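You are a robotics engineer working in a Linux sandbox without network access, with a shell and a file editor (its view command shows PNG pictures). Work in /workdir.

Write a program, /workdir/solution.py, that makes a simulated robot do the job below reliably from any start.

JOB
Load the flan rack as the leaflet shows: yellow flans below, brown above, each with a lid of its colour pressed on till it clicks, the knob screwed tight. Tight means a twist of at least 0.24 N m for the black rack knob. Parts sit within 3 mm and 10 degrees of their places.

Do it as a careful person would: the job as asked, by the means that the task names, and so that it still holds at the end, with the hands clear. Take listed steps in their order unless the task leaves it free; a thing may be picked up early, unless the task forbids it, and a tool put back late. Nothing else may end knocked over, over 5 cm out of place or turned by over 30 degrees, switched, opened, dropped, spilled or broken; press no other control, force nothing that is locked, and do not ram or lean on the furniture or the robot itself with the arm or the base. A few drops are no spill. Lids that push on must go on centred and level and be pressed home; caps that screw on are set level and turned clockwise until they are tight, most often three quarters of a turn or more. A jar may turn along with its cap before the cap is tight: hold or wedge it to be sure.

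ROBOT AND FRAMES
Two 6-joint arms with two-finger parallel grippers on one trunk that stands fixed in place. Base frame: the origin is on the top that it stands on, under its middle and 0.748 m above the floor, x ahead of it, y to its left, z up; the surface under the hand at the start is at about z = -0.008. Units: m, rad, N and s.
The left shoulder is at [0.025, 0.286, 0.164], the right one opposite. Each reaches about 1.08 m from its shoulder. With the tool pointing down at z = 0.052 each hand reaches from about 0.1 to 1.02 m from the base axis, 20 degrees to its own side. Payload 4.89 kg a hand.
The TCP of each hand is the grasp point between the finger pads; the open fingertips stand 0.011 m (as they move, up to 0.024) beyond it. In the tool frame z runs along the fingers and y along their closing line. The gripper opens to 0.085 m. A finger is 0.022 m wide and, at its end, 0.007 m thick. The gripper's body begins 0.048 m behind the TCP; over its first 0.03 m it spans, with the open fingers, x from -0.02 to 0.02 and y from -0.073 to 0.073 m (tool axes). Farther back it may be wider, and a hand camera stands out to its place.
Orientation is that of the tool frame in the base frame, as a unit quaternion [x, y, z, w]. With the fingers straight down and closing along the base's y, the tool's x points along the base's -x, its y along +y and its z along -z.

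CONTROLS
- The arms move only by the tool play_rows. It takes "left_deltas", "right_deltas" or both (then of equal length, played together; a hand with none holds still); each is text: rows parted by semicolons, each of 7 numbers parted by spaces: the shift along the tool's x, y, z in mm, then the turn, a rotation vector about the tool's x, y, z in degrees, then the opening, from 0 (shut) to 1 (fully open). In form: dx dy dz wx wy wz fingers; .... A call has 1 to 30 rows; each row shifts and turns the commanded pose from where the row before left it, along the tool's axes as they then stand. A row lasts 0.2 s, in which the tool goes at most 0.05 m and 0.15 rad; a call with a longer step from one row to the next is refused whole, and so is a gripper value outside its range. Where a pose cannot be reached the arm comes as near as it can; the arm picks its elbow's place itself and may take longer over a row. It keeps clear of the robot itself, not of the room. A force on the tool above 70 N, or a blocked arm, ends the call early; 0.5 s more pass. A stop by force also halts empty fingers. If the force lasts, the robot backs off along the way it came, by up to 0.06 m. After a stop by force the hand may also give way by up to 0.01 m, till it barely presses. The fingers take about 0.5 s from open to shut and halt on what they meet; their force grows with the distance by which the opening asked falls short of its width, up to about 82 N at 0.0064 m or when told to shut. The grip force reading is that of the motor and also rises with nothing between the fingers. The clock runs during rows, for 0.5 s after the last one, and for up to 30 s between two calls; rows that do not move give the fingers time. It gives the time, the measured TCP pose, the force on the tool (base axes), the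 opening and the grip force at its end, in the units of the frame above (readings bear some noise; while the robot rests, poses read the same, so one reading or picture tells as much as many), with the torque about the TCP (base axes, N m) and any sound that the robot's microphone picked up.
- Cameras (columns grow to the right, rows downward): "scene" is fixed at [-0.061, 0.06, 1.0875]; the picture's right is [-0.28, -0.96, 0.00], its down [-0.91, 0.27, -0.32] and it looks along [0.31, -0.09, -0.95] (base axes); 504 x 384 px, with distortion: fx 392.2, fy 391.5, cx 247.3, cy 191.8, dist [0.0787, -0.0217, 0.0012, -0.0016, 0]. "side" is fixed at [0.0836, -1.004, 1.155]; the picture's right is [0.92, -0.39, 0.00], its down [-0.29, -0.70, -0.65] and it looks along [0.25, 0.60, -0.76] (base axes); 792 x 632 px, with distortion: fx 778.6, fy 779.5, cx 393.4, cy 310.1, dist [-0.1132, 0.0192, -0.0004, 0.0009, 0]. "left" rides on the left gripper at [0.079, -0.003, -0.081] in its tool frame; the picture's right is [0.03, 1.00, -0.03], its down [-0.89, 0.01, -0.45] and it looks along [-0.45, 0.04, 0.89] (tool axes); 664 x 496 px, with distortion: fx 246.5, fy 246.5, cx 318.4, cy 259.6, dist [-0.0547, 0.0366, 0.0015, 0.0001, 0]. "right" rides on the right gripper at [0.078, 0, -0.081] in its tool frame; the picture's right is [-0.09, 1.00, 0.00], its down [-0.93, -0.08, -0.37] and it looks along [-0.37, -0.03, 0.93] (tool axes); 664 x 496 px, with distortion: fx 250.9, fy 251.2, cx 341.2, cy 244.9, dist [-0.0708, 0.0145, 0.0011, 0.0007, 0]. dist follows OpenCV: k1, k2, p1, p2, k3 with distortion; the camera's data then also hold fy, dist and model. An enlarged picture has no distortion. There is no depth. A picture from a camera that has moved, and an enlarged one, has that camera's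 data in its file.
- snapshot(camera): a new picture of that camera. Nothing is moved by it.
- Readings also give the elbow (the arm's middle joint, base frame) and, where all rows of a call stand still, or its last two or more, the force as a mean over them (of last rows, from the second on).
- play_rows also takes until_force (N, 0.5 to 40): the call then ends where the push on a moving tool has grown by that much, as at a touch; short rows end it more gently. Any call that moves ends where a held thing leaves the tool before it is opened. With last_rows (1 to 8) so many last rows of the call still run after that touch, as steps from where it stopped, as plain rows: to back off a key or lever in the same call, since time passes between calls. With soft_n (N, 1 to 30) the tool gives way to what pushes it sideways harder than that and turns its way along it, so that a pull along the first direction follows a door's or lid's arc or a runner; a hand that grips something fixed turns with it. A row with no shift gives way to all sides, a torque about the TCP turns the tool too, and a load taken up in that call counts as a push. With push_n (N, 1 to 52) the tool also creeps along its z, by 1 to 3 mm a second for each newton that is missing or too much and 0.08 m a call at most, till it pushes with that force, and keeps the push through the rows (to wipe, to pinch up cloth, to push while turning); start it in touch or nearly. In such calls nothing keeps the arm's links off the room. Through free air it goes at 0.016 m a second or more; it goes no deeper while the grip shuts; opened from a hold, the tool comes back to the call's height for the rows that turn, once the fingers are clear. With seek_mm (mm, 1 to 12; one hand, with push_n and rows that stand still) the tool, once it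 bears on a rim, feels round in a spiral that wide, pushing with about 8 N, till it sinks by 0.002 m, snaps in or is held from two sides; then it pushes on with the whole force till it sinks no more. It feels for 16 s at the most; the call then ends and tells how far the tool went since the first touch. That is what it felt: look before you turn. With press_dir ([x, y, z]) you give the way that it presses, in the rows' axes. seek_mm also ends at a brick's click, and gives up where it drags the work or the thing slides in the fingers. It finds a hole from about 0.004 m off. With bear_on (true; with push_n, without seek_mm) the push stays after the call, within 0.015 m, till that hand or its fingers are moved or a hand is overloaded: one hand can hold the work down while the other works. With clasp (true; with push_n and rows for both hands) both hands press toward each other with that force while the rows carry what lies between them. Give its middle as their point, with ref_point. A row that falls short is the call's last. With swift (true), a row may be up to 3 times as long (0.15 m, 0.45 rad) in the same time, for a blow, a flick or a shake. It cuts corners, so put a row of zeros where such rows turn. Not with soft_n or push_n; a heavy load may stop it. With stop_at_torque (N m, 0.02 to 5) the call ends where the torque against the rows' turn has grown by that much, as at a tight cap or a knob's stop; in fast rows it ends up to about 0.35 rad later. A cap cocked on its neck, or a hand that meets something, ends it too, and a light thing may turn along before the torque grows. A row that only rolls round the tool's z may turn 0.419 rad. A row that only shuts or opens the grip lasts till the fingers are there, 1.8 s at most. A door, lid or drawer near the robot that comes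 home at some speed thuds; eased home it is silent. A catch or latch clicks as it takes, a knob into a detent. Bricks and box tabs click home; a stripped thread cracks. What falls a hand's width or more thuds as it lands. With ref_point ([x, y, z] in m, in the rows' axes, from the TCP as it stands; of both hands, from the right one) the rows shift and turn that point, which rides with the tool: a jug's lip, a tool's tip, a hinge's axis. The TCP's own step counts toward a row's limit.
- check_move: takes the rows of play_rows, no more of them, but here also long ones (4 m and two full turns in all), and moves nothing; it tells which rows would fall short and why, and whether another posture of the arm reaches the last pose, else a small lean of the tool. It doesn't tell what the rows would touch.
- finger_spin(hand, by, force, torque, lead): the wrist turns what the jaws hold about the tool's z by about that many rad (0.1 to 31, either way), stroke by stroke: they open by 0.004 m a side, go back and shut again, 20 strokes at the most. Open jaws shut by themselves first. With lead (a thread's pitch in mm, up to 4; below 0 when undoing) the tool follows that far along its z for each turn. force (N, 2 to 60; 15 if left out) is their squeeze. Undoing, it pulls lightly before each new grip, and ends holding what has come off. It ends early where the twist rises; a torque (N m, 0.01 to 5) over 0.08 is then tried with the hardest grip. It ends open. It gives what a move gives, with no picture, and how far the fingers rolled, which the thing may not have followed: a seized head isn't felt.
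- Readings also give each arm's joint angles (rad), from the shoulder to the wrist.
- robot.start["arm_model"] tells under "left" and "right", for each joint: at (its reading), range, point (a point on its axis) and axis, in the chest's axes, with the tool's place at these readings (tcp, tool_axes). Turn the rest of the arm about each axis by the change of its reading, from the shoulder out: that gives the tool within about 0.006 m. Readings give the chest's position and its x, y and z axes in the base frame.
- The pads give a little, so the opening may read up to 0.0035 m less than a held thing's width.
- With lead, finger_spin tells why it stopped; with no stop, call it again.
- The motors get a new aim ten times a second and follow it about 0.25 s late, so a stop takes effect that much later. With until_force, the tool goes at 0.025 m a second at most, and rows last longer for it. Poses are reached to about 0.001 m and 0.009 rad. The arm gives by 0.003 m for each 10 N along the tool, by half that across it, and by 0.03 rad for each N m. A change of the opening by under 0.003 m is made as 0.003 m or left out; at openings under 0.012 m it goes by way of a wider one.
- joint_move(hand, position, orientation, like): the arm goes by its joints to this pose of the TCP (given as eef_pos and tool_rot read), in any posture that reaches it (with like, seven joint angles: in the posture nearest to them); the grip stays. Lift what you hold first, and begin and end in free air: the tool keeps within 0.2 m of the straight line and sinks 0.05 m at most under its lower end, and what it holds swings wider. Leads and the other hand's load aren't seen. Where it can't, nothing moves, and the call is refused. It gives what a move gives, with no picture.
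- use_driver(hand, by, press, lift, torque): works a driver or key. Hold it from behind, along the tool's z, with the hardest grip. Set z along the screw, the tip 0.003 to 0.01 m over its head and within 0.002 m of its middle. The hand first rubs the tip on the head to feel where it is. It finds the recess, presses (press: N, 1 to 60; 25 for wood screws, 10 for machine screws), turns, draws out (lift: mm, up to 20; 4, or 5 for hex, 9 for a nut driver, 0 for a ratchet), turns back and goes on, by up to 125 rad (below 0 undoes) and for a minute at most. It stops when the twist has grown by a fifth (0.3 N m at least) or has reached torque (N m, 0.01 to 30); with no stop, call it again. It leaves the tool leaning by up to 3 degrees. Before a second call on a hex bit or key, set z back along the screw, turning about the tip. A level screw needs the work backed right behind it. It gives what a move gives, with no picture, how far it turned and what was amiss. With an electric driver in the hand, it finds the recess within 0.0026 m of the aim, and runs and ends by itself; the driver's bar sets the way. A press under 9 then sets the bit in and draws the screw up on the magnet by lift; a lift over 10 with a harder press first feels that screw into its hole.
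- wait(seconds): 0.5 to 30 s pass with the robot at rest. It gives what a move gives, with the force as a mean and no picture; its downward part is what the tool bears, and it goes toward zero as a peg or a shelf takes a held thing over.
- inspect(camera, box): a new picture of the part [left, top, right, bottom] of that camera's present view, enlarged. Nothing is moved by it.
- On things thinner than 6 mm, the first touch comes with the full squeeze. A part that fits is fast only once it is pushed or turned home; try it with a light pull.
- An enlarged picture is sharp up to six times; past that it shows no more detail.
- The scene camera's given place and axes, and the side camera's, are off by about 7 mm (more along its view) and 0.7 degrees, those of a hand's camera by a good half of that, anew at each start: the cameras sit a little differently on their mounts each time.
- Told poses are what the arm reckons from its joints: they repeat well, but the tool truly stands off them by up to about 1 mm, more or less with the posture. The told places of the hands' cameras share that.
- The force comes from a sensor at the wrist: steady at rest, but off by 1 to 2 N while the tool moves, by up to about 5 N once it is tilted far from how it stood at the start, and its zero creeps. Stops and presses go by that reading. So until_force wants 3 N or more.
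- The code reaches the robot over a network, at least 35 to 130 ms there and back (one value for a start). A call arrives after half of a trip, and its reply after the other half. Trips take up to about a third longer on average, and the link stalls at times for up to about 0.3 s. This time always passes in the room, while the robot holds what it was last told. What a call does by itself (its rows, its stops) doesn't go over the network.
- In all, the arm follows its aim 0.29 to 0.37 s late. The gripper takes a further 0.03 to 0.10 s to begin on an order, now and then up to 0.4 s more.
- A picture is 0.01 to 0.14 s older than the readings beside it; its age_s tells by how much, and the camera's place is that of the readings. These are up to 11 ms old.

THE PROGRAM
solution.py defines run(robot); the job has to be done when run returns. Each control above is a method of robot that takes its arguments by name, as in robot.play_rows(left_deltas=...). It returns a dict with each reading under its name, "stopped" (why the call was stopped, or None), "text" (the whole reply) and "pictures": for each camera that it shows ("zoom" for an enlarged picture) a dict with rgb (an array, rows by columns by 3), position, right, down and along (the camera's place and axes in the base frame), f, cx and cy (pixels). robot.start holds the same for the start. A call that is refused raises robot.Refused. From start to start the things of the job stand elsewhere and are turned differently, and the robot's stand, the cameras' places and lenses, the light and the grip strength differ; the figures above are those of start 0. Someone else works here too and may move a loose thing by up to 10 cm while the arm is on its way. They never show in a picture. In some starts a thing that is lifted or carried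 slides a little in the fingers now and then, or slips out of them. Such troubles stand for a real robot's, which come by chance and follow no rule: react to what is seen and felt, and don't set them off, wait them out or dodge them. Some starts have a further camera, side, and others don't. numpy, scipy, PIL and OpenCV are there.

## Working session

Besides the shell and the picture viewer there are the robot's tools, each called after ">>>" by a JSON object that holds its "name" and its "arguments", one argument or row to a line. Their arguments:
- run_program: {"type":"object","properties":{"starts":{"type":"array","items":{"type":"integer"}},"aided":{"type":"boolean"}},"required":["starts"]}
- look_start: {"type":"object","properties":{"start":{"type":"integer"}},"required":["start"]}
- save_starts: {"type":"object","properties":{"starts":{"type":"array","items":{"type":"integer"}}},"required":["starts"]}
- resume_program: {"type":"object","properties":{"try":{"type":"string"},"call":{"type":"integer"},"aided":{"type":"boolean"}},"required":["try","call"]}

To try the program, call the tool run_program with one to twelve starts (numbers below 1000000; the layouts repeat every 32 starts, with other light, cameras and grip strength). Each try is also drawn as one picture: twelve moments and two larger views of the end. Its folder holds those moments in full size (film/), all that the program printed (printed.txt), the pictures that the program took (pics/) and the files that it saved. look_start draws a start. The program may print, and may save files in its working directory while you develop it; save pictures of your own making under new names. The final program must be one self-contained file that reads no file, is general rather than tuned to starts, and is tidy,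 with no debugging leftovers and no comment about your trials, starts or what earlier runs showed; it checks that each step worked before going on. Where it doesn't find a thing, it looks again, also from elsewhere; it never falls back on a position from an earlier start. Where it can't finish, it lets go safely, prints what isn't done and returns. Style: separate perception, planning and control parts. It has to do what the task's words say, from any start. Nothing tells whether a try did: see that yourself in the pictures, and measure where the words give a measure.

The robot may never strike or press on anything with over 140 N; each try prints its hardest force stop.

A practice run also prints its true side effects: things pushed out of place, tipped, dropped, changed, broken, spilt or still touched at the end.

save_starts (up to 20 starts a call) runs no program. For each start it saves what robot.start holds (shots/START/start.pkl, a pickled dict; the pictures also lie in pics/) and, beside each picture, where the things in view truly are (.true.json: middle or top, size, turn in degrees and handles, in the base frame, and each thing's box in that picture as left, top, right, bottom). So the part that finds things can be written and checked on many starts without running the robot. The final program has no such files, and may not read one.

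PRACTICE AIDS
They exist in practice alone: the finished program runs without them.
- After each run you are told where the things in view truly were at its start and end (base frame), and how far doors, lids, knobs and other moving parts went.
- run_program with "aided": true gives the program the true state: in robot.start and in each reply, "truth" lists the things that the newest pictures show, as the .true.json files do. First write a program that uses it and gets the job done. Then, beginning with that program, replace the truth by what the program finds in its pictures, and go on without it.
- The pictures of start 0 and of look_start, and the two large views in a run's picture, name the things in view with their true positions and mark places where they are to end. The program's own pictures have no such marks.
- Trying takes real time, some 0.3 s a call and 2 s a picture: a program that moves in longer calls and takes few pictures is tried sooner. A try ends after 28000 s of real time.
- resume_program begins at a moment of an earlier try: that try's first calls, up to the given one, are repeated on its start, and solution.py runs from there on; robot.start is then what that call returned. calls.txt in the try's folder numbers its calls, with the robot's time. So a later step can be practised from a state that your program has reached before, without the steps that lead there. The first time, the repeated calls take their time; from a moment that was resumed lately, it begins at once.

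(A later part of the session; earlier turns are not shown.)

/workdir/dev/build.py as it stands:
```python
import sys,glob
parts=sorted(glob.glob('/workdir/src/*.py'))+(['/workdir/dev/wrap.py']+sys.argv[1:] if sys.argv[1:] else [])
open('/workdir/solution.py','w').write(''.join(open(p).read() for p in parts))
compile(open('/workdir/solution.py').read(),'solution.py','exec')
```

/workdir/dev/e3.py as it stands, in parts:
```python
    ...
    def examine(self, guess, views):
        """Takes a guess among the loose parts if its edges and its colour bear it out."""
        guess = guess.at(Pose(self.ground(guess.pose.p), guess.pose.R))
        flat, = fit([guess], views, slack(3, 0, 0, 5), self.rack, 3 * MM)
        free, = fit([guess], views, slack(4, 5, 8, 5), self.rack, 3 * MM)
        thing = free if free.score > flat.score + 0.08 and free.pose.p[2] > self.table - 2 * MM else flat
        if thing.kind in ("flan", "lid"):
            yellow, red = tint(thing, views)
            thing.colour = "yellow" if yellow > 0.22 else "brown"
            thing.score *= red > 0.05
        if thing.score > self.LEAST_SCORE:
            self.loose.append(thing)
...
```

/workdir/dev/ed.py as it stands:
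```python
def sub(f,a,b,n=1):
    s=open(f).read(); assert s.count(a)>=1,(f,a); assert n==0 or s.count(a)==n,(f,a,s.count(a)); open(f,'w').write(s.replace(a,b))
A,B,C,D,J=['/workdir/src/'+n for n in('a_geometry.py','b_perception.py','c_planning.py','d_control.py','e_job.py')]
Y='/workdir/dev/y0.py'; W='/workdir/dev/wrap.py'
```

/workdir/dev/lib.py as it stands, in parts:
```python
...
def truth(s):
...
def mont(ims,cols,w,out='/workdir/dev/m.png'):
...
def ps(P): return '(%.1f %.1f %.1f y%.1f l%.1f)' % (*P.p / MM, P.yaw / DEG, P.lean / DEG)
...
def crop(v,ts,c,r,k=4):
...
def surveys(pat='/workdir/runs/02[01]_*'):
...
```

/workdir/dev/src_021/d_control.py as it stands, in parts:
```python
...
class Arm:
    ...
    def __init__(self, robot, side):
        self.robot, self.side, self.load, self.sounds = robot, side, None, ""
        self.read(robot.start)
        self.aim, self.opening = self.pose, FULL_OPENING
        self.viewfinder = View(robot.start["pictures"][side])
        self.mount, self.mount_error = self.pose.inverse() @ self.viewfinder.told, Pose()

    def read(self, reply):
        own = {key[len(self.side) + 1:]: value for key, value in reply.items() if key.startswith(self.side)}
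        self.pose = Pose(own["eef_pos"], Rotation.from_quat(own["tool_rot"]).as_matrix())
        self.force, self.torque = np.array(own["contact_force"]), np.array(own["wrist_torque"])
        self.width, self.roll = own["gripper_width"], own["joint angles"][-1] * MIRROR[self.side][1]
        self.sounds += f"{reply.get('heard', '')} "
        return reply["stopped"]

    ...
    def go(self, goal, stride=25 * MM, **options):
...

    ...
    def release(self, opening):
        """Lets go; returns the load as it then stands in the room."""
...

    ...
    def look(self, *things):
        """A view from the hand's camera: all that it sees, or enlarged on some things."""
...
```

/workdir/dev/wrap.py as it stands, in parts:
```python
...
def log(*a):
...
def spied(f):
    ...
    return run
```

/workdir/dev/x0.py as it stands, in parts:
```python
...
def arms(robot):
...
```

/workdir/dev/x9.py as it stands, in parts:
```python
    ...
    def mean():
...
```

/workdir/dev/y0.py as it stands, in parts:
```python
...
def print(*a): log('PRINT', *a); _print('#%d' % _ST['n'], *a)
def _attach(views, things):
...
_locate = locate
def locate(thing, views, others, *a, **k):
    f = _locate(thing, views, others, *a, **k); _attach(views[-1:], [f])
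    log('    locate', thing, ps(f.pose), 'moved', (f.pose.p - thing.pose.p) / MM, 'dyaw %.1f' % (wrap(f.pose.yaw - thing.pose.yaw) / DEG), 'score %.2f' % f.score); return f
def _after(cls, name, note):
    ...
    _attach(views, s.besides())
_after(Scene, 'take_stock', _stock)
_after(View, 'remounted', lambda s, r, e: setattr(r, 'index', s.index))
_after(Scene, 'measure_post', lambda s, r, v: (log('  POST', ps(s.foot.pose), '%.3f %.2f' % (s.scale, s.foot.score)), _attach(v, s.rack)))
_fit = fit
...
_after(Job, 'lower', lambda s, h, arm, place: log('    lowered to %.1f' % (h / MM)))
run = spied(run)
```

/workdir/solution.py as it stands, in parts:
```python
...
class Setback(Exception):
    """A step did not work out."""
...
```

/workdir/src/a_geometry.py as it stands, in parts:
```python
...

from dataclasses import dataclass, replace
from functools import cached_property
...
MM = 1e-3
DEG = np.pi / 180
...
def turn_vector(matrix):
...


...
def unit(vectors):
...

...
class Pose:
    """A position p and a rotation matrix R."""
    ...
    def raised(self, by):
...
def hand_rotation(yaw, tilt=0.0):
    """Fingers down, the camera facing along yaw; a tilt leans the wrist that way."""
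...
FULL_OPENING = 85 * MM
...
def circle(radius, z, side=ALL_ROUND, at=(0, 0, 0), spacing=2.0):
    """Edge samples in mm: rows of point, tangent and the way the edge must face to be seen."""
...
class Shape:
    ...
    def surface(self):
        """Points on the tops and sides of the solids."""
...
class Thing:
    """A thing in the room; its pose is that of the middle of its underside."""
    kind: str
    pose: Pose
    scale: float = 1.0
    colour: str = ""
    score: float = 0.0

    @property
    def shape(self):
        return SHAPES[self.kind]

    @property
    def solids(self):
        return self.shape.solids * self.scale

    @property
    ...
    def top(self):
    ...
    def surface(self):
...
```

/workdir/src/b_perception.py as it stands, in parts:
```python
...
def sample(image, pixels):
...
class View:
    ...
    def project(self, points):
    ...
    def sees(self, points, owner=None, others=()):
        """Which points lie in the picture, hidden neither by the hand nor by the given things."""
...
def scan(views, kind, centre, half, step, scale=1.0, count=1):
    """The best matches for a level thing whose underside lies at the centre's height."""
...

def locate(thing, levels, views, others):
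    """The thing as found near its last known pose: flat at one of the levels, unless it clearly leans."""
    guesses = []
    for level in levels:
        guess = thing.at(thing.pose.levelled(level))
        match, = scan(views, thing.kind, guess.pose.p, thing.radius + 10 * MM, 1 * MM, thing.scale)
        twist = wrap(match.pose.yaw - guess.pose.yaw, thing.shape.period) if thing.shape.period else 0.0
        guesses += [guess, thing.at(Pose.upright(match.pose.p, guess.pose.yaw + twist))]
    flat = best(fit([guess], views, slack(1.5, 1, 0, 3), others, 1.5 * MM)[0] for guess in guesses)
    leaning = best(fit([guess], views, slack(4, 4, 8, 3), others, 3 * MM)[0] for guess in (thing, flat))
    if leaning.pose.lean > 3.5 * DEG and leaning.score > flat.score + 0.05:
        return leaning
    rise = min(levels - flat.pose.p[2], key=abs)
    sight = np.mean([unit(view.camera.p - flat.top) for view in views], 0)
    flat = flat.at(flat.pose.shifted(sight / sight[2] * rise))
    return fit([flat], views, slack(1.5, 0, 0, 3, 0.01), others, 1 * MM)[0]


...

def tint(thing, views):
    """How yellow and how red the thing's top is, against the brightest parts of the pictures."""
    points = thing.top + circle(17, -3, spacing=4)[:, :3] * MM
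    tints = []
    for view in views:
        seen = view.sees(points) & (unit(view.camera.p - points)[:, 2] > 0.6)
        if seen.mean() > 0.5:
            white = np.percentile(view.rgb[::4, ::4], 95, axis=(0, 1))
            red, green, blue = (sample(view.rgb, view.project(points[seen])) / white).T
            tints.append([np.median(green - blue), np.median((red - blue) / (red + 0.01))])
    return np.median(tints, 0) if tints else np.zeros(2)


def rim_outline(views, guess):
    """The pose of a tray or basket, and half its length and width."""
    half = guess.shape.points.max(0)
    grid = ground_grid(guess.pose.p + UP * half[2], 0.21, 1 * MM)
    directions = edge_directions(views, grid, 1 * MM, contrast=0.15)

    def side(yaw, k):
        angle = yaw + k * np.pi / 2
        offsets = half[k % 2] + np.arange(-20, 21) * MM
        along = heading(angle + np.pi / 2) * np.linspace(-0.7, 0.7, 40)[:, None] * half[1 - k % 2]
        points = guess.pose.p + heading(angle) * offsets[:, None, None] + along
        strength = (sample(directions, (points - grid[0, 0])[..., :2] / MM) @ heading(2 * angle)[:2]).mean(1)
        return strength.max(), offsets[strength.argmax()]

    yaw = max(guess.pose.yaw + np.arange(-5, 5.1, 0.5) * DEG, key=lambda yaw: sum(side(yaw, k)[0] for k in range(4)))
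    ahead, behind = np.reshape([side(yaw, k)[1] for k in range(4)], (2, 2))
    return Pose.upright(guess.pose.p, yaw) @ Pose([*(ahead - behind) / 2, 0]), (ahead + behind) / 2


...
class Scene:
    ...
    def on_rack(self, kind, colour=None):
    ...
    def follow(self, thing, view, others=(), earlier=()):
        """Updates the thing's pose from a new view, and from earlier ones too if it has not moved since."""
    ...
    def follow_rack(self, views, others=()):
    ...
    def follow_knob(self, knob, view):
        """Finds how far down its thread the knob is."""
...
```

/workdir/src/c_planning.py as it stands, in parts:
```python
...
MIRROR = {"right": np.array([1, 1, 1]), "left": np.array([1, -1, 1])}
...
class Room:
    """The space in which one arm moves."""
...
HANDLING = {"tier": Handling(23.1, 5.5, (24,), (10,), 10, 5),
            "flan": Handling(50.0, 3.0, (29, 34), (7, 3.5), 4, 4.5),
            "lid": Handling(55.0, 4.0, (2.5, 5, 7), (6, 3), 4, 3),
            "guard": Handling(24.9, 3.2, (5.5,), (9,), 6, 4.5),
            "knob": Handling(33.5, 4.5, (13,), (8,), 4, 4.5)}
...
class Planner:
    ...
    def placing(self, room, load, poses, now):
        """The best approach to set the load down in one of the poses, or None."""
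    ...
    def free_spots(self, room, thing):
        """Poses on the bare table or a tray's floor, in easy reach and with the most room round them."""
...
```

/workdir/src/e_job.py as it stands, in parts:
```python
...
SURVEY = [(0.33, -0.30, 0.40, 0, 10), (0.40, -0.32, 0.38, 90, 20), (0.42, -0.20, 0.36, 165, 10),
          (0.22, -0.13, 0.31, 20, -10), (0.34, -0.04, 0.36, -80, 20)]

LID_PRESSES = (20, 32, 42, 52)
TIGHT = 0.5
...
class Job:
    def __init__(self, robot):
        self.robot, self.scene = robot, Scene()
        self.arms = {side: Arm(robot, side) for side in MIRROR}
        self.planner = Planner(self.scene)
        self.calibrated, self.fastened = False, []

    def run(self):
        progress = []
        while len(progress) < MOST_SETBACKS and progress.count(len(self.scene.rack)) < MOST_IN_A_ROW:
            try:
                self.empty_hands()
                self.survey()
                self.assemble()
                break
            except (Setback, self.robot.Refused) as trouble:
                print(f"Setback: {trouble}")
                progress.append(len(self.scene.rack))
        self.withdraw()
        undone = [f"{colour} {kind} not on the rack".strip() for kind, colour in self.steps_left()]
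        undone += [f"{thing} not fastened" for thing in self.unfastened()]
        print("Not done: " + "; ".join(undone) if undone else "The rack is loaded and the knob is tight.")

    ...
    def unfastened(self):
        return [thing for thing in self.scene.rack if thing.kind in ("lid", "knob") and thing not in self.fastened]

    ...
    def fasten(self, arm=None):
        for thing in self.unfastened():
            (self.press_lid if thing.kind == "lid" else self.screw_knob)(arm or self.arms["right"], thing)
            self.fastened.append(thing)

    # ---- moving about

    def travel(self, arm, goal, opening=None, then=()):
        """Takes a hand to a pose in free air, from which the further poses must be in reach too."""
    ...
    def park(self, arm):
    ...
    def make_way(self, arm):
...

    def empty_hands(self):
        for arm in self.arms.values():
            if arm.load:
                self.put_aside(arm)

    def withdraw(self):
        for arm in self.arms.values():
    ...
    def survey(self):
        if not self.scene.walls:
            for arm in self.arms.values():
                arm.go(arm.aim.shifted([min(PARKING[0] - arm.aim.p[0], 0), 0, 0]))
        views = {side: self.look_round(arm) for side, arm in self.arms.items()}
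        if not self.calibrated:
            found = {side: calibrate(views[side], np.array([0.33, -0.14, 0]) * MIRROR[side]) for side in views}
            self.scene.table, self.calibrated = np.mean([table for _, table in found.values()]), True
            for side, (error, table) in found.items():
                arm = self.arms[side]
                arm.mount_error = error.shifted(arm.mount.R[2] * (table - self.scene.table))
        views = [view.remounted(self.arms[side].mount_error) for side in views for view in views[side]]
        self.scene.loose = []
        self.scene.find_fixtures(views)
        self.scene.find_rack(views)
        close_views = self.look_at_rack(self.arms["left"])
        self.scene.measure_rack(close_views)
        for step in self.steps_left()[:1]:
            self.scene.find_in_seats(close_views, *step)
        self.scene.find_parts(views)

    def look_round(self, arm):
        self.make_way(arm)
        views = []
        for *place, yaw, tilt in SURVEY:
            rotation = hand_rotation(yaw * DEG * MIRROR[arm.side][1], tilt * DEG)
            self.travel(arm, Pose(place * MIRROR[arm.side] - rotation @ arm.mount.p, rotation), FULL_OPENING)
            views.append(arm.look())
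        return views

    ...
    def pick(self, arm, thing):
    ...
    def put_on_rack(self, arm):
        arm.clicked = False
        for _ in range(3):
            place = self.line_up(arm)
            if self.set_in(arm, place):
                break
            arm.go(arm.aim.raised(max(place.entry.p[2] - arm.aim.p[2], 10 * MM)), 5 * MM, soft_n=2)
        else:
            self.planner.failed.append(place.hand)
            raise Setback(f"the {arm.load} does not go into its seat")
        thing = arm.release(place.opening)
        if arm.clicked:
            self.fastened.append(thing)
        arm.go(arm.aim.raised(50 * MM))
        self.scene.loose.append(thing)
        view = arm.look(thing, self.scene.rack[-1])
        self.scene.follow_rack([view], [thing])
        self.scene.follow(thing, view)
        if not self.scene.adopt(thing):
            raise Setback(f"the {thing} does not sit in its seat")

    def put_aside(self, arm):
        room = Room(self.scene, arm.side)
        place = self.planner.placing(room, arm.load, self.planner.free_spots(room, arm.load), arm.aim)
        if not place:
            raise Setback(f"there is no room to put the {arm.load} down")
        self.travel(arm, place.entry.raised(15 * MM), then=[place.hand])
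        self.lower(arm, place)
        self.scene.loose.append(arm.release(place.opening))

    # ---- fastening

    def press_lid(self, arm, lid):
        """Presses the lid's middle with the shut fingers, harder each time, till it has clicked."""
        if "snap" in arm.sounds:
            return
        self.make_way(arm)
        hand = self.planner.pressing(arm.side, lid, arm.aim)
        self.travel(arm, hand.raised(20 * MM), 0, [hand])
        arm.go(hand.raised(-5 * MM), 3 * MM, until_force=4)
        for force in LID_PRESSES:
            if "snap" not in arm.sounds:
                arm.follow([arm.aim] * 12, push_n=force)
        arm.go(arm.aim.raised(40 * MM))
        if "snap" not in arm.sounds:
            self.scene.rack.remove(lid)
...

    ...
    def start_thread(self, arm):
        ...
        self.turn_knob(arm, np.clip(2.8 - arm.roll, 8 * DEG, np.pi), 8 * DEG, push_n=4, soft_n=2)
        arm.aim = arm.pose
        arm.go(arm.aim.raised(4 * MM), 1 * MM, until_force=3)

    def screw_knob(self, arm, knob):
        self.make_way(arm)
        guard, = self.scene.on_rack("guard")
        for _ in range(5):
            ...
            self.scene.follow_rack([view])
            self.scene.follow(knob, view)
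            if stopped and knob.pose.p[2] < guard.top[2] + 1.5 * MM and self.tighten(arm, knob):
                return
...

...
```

```bash
cd /workdir/dev && cat > t32.py <<'E'
from lib import *
(s,V,z),=surveys('/workdir/runs/021_start4'); T=truth(s); t=min([t for t in T if t.kind=='lid'],key=lambda t:t.pose.p[0]); print(t,t.pose.p)
g,=scan(V,'lid',t.pose.p,.04,1.8*MM,t.scale); print(g.score,ps(g.pose),tint(g,V))
for v in V: print('%.2f'%unit(v.camera.p-g.pose.p)[2],v.sees(g.surface()).mean().round(2),tint(g,[v]))
mont([crop(v,[g],t.top,.06) for v in V if v.sees(t.top[None])[0]],4,300)
E
python t32.py
```

```text
brown lid [ 0.17 -0.28  0.01]
0.7178455591201782 (171.8 -279.0 5.0 y0.0 l0.0) [-0.01  0.03]
0.93 1.0 [-0.02  0.01]
0.85 1.0 [-0.01  0.03]
0.81 0.19 [0. 0.]
0.89 0.0 [0. 0.]
0.77 0.0 [0. 0.]
0.55 0.0 [0. 0.]
0.50 0.0 [0. 0.]
0.55 0.0 [0. 0.]
0.59 0.9 [0. 0.]
0.70 0.99 [0.02 0.42]
```

View /workdir/dev/m.png

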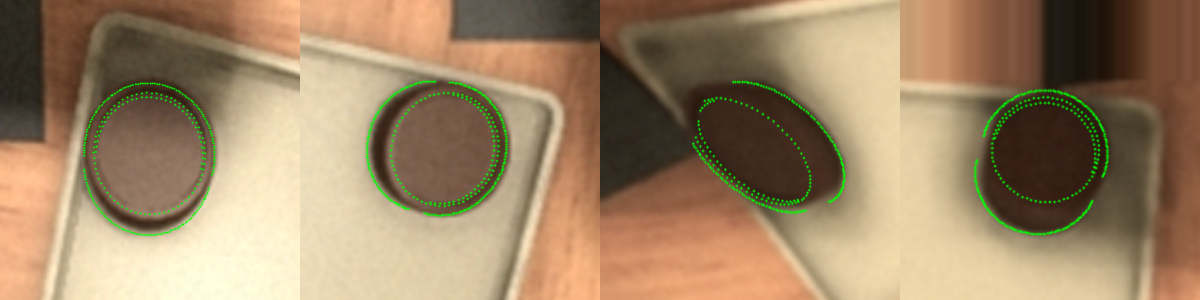

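```bash
cd /workdir/dev && cat > e4.py <<'E'
from ed import *
s=open(B).read()
a=s.index('def tint('); b=s.index('def rim_outline(')
s=s[:a]+'''def colour_of(thing, views):
    """Yellow or brown, by how much greener than blue its top is against the brightest parts of the pictures."""
    points = thing.top + circle(17, -3, spacing=4)[:, :3] * MM
    tints = []
    for view in views:
        seen = view.sees(points) & (unit(view.camera.p - points)[:, 2] > 0.6)
        if seen.mean() > 0.5:
            white = np.percentile(view.rgb[::4, ::4], 95, axis=(0, 1))
            _, green, blue = (sample(view.rgb, view.project(points[seen])) / white).T
            tints.append(np.median(green - blue))
    if not tints:
        return "unknown"
    return "yellow" if np.median(tints) > 0.22 else "brown"


'''+s[b:]
open(B,'w').write(s)
sub(B,'''            yellow, red = tint(thing, views)
            thing.colour = "yellow" if yellow > 0.22 else "brown"
            thing.score *= red > 0.05
''','''            thing.colour = colour_of(thing, views)
''')
sub(B,'if its edges and its colour bear it out','if its edges bear it out')
sub(A,'''    score: float = 0.0
''','''    score: float = 0.0
    fastened: bool = False
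''')
sub(D,'self.robot, self.side, self.load, self.sounds = robot, side, None, ""','self.robot, self.side, self.load, self.clicked = robot, side, None, False')
sub(D,'''        self.sounds += f"{reply.get('heard', '')} "
''','''        self.clicked |= "snap" in str(reply.get("heard"))
''')
sub(J,'self.calibrated, self.fastened = False, []','self.calibrated, self.surveys = False, 0')
sub(J,'and thing not in self.fastened]','and not thing.fastened]')
sub(J,'''            self.fastened.append(thing)

    # ---- moving''','''            thing.fastened = True

    # ---- moving''')
sub(J,'''        if arm.clicked:
            self.fastened.append(thing)
        arm.go(arm.aim.raised(50 * MM))
        self.scene.loose.append(thing)
        view = arm.look(thing, self.scene.rack[-1])
        self.scene.follow_rack([view], [thing])
        self.scene.follow(thing, view)
''','''        thing.fastened = thing.kind == "lid" and arm.clicked
        self.scene.loose.append(thing)
        arm.go(arm.aim.raised(50 * MM))
        if not thing.fastened:
            view = arm.look(thing, *self.scene.rack[-2:])
            self.scene.follow_rack([view], [thing])
            self.scene.follow(thing, view)
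''')
sub(J,'''        if "snap" in arm.sounds:
            return
        self.make_way(arm)
''','''        self.make_way(arm)
        arm.clicked = False
''')
sub(J,'''            if "snap" not in arm.sounds:
                arm.follow''','''            if not arm.clicked:
                arm.follow''')
sub(J,'''        if "snap" not in arm.sounds:
            self.scene.rack.remove(lid)
            self.scene.loose.append(lid)
''','''        if not arm.clicked:
            self.scene.rack.remove(lid)
            self.scene.loose.append(lid)
            self.pick(arm, lid)
''')
sub(J,'''        arm.aim = arm.pose
        arm.go(arm.aim.raised(4 * MM), 1 * MM, until_force=3)
''','''        arm.aim = arm.pose
        arm.go(arm.aim.raised(3.5 * MM), 1 * MM)
        pulled = arm.force[2]
        arm.go(arm.aim.raised(-2 * MM), 1 * MM)
        return arm.force[2] - pulled > 2
''')
sub(J,'''            self.scene.follow(knob, view)
            if stopped and knob.pose.p[2] < guard.top[2] + 1.5 * MM''','''            self.scene.follow_knob(knob, view)
            if stopped and knob.pose.p[2] < guard.top[2] + 2.5 * MM''')
sub(J,'''        self.make_way(arm)
        views = []
        for *place, yaw, tilt in SURVEY:
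            rotation = hand_rotation(yaw * DEG * MIRROR[arm.side][1], tilt * DEG)
            self.travel(arm, Pose(place * MIRROR[arm.side] - rotation @ arm.mount.p, rotation), FULL_OPENING)
''','''        """Views of this arm's half of the table; every other survey takes them from elsewhere."""
        self.make_way(arm)
        views = []
        for *place, yaw, tilt in SURVEY:
            eye = (place + SECOND_LOOK * (self.surveys % 2)) * MIRROR[arm.side]
            rotation = hand_rotation(yaw * DEG * MIRROR[arm.side][1], tilt * DEG)
            self.travel(arm, Pose(eye - rotation @ arm.mount.p, rotation), FULL_OPENING)
''')
sub(J,'''(0.34, -0.04, 0.36, -80, 20)]
''','''(0.34, -0.04, 0.36, -80, 20)]
SECOND_LOOK = np.array([0.0, 0.04, -0.03])
''')
sub(J,'''        if not self.calibrated:
''','''        self.surveys += 1
        if not self.calibrated:
''')
sub(J,'''                if arm.load:
                    self.put_aside(arm)
                self.park(arm)
''','''                self.put_aside(arm)
                self.park(arm)
''')
sub(J,'''    def empty_hands(self):
        for arm in self.arms.values():
            if arm.load:
                self.put_aside(arm)

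''','')
sub(J,'''                self.empty_hands()
''','''                for arm in self.arms.values():
                    self.put_aside(arm)
''')
s=open(J).read()
a=s.index('    def put_aside('); b=s.index('    # ---- fastening')
s=s[:a]+'''    def put_aside(self, arm):
        """Sets down what the hand holds: in a free spot, or straight below where it cannot get to one."""
        if not arm.load:
            return
        room = Room(self.scene, arm.side)
        place = self.planner.placing(room, arm.load, self.planner.free_spots(room, arm.load), arm.aim)
        with suppress(Setback):
            if place:
                self.travel(arm, place.entry.raised(20 * MM), then=[place.hand])
        if arm.load:
            drop = (arm.aim @ arm.load.pose).p[2] - self.scene.table + 10 * MM
            arm.go(arm.aim.raised(-drop), 2 * MM, until_force=HANDLING[arm.load.kind].touch)
            self.scene.loose.append(arm.release(arm.width + 12 * MM))

'''+s[b:]
open(J,'w').write(s)
sub(A,'from dataclasses','from contextlib import suppress\nfrom dataclasses')
s=open(Y).read()
s=s.replace('''def locate(thing, views, others, *a, **k):
    f = _locate(thing, views, others, *a, **k);''','''def locate(thing, levels, views, others):
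    f = _locate(thing, levels, views, others);''').replace("'score %.2f' % f.score); return f","""'score %.2f' % f.score, 'sc %.3f' % f.scale); return f
_locate_held = locate_held
def locate_held(thing, view, others):
    f = _locate_held(thing, view, others); _attach([view], [f])
    log('    held', thing, 'moved', (f.top - thing.top) @ view.hand.R / MM, 'turn', turn_vector(f.pose.R @ thing.pose.R.T) @ view.hand.R / DEG, 'score %.2f' % f.score); return f""")
s=s.replace("'take_stock'","'find_parts'").replace("'measure_post'","'measure_rack'").replace("run = spied(run)","_after(Scene, 'follow_knob', lambda s, r, k, v: log('    knob over guard %.1f' % ((k.pose.p[2] - s.on_rack('guard')[0].top[2]) / MM)))\nrun = spied(run)")
open(Y,'w').write(s)
E
python e4.py; cat t16.py; cat t11.py
```

```text
from lib import *
exec(open('x0.py').read().split('LENS')[0])
W=pickle.load(open('walls.pkl','rb'))
def walls(s):
    st=Pose(*W[s])@Pose([-.16,0,0]); return [st@Pose.upright(p,f*DEG) for p,f in Scene.WALLS]
if len(sys.argv)>1: SURVEY=eval(sys.argv[1])
for side in MIRROR:
    room=Room(Scene(),side); m=Pose(*MOUNTS[side]); now=park=Pose(PARKING*MIRROR[side],hand_rotation(0)); G=[]
    for *place,yaw,tilt in SURVEY:
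        R=hand_rotation(yaw*DEG*MIRROR[side][1],tilt*DEG); G.append(Pose(place*MIRROR[side]-R@m.p,R))
    for g in G+[park]:
        room.walls=[]; path=room.route(now,g,.085); now=g; o=[]
        for P in(path,[g]):
            J=np.vstack([posture(side,p)[1][1:] for p in P]); d=np.zeros((32,4))
            for s in range(32):
                for k,w in enumerate(walls(s)): room.walls=[w]; d[s,k]=room.from_walls(J)
            o+=[(d.min(0)/MM).round(),d.argmin(0)]
        print(side,ps(g),*o,(J[-1]/MM).round())
# offline: perception on the survey logs, then the planner through the whole job
from lib import *
exec(open('x0.py').read().split('LENS')[0])
for s in eval(sys.argv[1]):
    V,z=survey(s); A=V['right']+V['left']; T=truth(s); t0=time.time()
    try: sc=pickle.load(open(f'/tmp/sc{s}.pkl','rb')); assert len(sys.argv)<3
    except Exception:
        sc=Scene(); sc.table=z; sc.take_stock(A); pickle.dump(sc,open(f'/tmp/sc{s}.pkl','wb'))
    if not hasattr(sc,'walls'): sc.walls=[sc.wall@Pose([-.16,0,0])@Pose.upright(p,a*DEG) for p,a in Scene.WALLS]
    f=[t for t in T if t.kind=='foot'][0]
    for t in sc.rack: t.pose=Pose.upright(t.pose.p,f.pose.yaw-30*DEG)
    print('start',s,len(sc.loose),len(sc.trays),round(time.time()-t0))
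    job=Job.__new__(Job); job.scene=sc; job.planner=pl=Planner(sc)
    class FA: pass
    job.arms={}
    for side in MIRROR:
        a=FA(); a.side=side; a.aim=a.park=Pose(PARKING*MIRROR[side],hand_rotation(0)); a.mount=Pose(*MOUNTS[side]); job.arms[side]=a
    def mv(a,g,op,load=None):
        try: p=Room(sc,a.side).route(a.aim,g,op,load); r='%d/%.0f'%(len(p),max(q.p[2] for q in p)/MM)
        except TypeError as e:
            r='NOWAY'; room=Room(sc,a.side)
            for q in(a.aim,g): print('      ',ps(q),[('%.0f/%.0f'%(room.clearance(h,hand_boxes(op))/MM,room.space_round(load.at(h@load.pose))/MM if load else room.from_walls(posture(a.side,h)[1][1:])/MM)) for h in (q.raised(d) for d in np.arange(0,.36-q.p[2],.03))])
        a.aim=g; return r
    for a in job.arms.values():
        o=[]
        for *place,yaw,tilt in SURVEY:
            R=hand_rotation(yaw*DEG*MIRROR[a.side][1],tilt*DEG); o.append(mv(a,Pose(place*MIRROR[a.side]-R@a.mount.p,R),.085))
        if a.side=='left': o+=['|']+[mv(a,p,.085) for p in pl.viewpoints(a.side,a.mount)]
        print('  ',*o,end='')
    print()
    for kind,colour,count in LEAFLET:
        while len(sc.on_rack(kind,colour))<count:
            t0=time.time(); a,th=job.choose(kind,colour); o=[]
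            for b in job.arms.values():
                if b is not a and b.aim is not b.park: o.append(mv(b,b.park,.07))
            g=pl.grasping(a.side,th,a.aim); o.append(mv(a,g.lookout,g.opening)); a.aim=g.hand.raised(.015)
            sc.loose.remove(th); load=th.at(g.hand.inverse()@th.pose)
            p=pl.placing(Room(sc,a.side),load,seats(sc,load),a.aim)
            if p: o.append(mv(a,p.lookout,.06,load)); a.aim=p.hand.raised(.05); new=th.at(p.hand@load.pose)
            else: new=th.at(seats(sc,load)[0])
            sc.rack.append(new)
            if not p or 'NOWAY' in o or g.cost>10 or g.clearance<.001 or p.clearance<.002 or not in_reach(a.side,a.aim) or time.time()-t0>8:
                print('   %-12s %s %s tilt %.0f low %.1f op %.0f cl %.1f cost %.1f'%(th,a.side[0],ps(th.pose),180-g.hand.lean/DEG,th.pose.inward(g.hand.outward([-.011,0,tip_reach(HANDLING[kind].width*MM)]))[2]/MM,g.opening/MM,g.clearance/MM,g.cost),'place cl %.1f'%(p.clearance/MM) if p else 'NOPLACE',*o,in_reach(a.side,a.aim),'%.1fs'%(time.time()-t0))
```

```bash
cd /workdir/dev && cat > e5.py <<'E'
from ed import *
s=open(J).read()
a=s.index('    def put_aside('); b=s.index('    # ---- fastening')
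s=s[:a]+'''    def put_aside(self, arm):
        """Sets down in a free spot whatever the hand holds."""
        if arm.load:
            room = Room(self.scene, arm.side)
            place = self.planner.placing(room, arm.load, self.planner.free_spots(room, arm.load), arm.aim)
            if not place:
                raise Setback(f"there is no room to put the {arm.load} down")
            self.travel(arm, place.entry.raised(20 * MM), then=[place.hand])
            self.set_down(arm)

    def set_down(self, arm):
        """Lowers whatever the hand holds till it bears, and lets go."""
        if arm.load:
            drop = (arm.aim @ arm.load.pose).p[2] - self.scene.table + 10 * MM
            arm.go(arm.aim.raised(-drop), 2 * MM, until_force=HANDLING[arm.load.kind].touch)
            self.scene.loose.append(arm.release(arm.width + 12 * MM))

'''+s[b:]
open(J,'w').write(s)
sub(A,'from contextlib import suppress\n','')
sub(J,'''        for arm in self.arms.values():
            try:
                self.put_aside(arm)
                self.park(arm)
''','''        for step, arm in product((self.put_aside, self.set_down, self.park), self.arms.values()):
            try:
                step(arm)
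''')
E
python e5.py; python t16.py '[(x,y+.04,z-.03,a,b) for x,y,z,a,b in SURVEY]' | cut -c1-170; cd ..; python dev/build.py dev/y0.py; python -m pyflakes solution.py 2>/dev/null | head
```

```text
right (394.2 -259.8 278.3 y0.0 l170.0) [159. 106. 919.   0.] [6 4 2 0] [159. 140. 919.   0.] [ 6 20  2  0] [ 436. -260.  517.]
right (399.8 -232.7 248.6 y90.0 l160.0) [157. 140. 816.   0.] [ 6 20  2  0] [217. 220. 816.   0.] [20 20  2  0] [ 400. -150.  476.]
right (357.9 -143.6 238.3 y165.0 l170.0) [217. 220. 810.   0.] [20 20  2  0] [289. 256. 810.   0.] [ 6 20  2  0] [ 317. -133.  477.]
right (306.1 -58.4 215.8 y20.0 l170.0) [270. 256. 758.   0.] [ 6 20  2  0] [319. 316. 758.   0.] [ 6 20  2  0] [267. -73. 454.]
right (348.4 -46.6 228.6 y-80.0 l160.0) [246. 246. 732.   0.] [ 6 20  2  0] [254. 246. 799.   0.] [ 6 20  2  0] [ 363. -128.  456.]
right (370.0 -380.0 280.0 y0.0 l180.0) [162. 106. 799.   0.] [6 4 2 0] [ 193.  106. 1031.    0.] [6 4 2 0] [ 370. -380.  522.]
left (393.8 262.2 276.7 y0.0 l170.0) [162. 714. 218.   0.] [ 0 20 22  0] [162. 714. 277.   0.] [ 0 20  2  0] [436. 262. 515.]
left (402.2 233.4 247.1 y-90.0 l160.0) [157. 625. 277.   0.] [ 0 20  2  0] [211. 625. 366.   0.] [ 0 20  2  0] [402. 151. 474.]
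left (359.0 141.4 236.7 y-165.0 l170.0) [211. 625. 366.   0.] [ 0 20  2  0] [297. 639. 390.   0.] [ 0 20  2  0] [318. 131. 475.]
left (307.0 60.6 214.1 y-20.0 l170.0) [276. 603. 390.   0.] [ 0 20  2  0] [323. 608. 446.   0.] [ 0 20  2  0] [268.  75. 452.]
left (346.0 46.3 227.1 y80.0 l160.0) [251. 567. 389.   0.] [ 0 20  2  0] [255. 620. 389.   0.] [ 0 20  2  0] [360. 128. 454.]
left (370.0 380.0 280.0 y0.0 l180.0) [167. 620. 218.   0.] [ 0 20 22  0] [211. 848. 218.   0.] [ 0 20 22  0] [370. 380. 522.]
```

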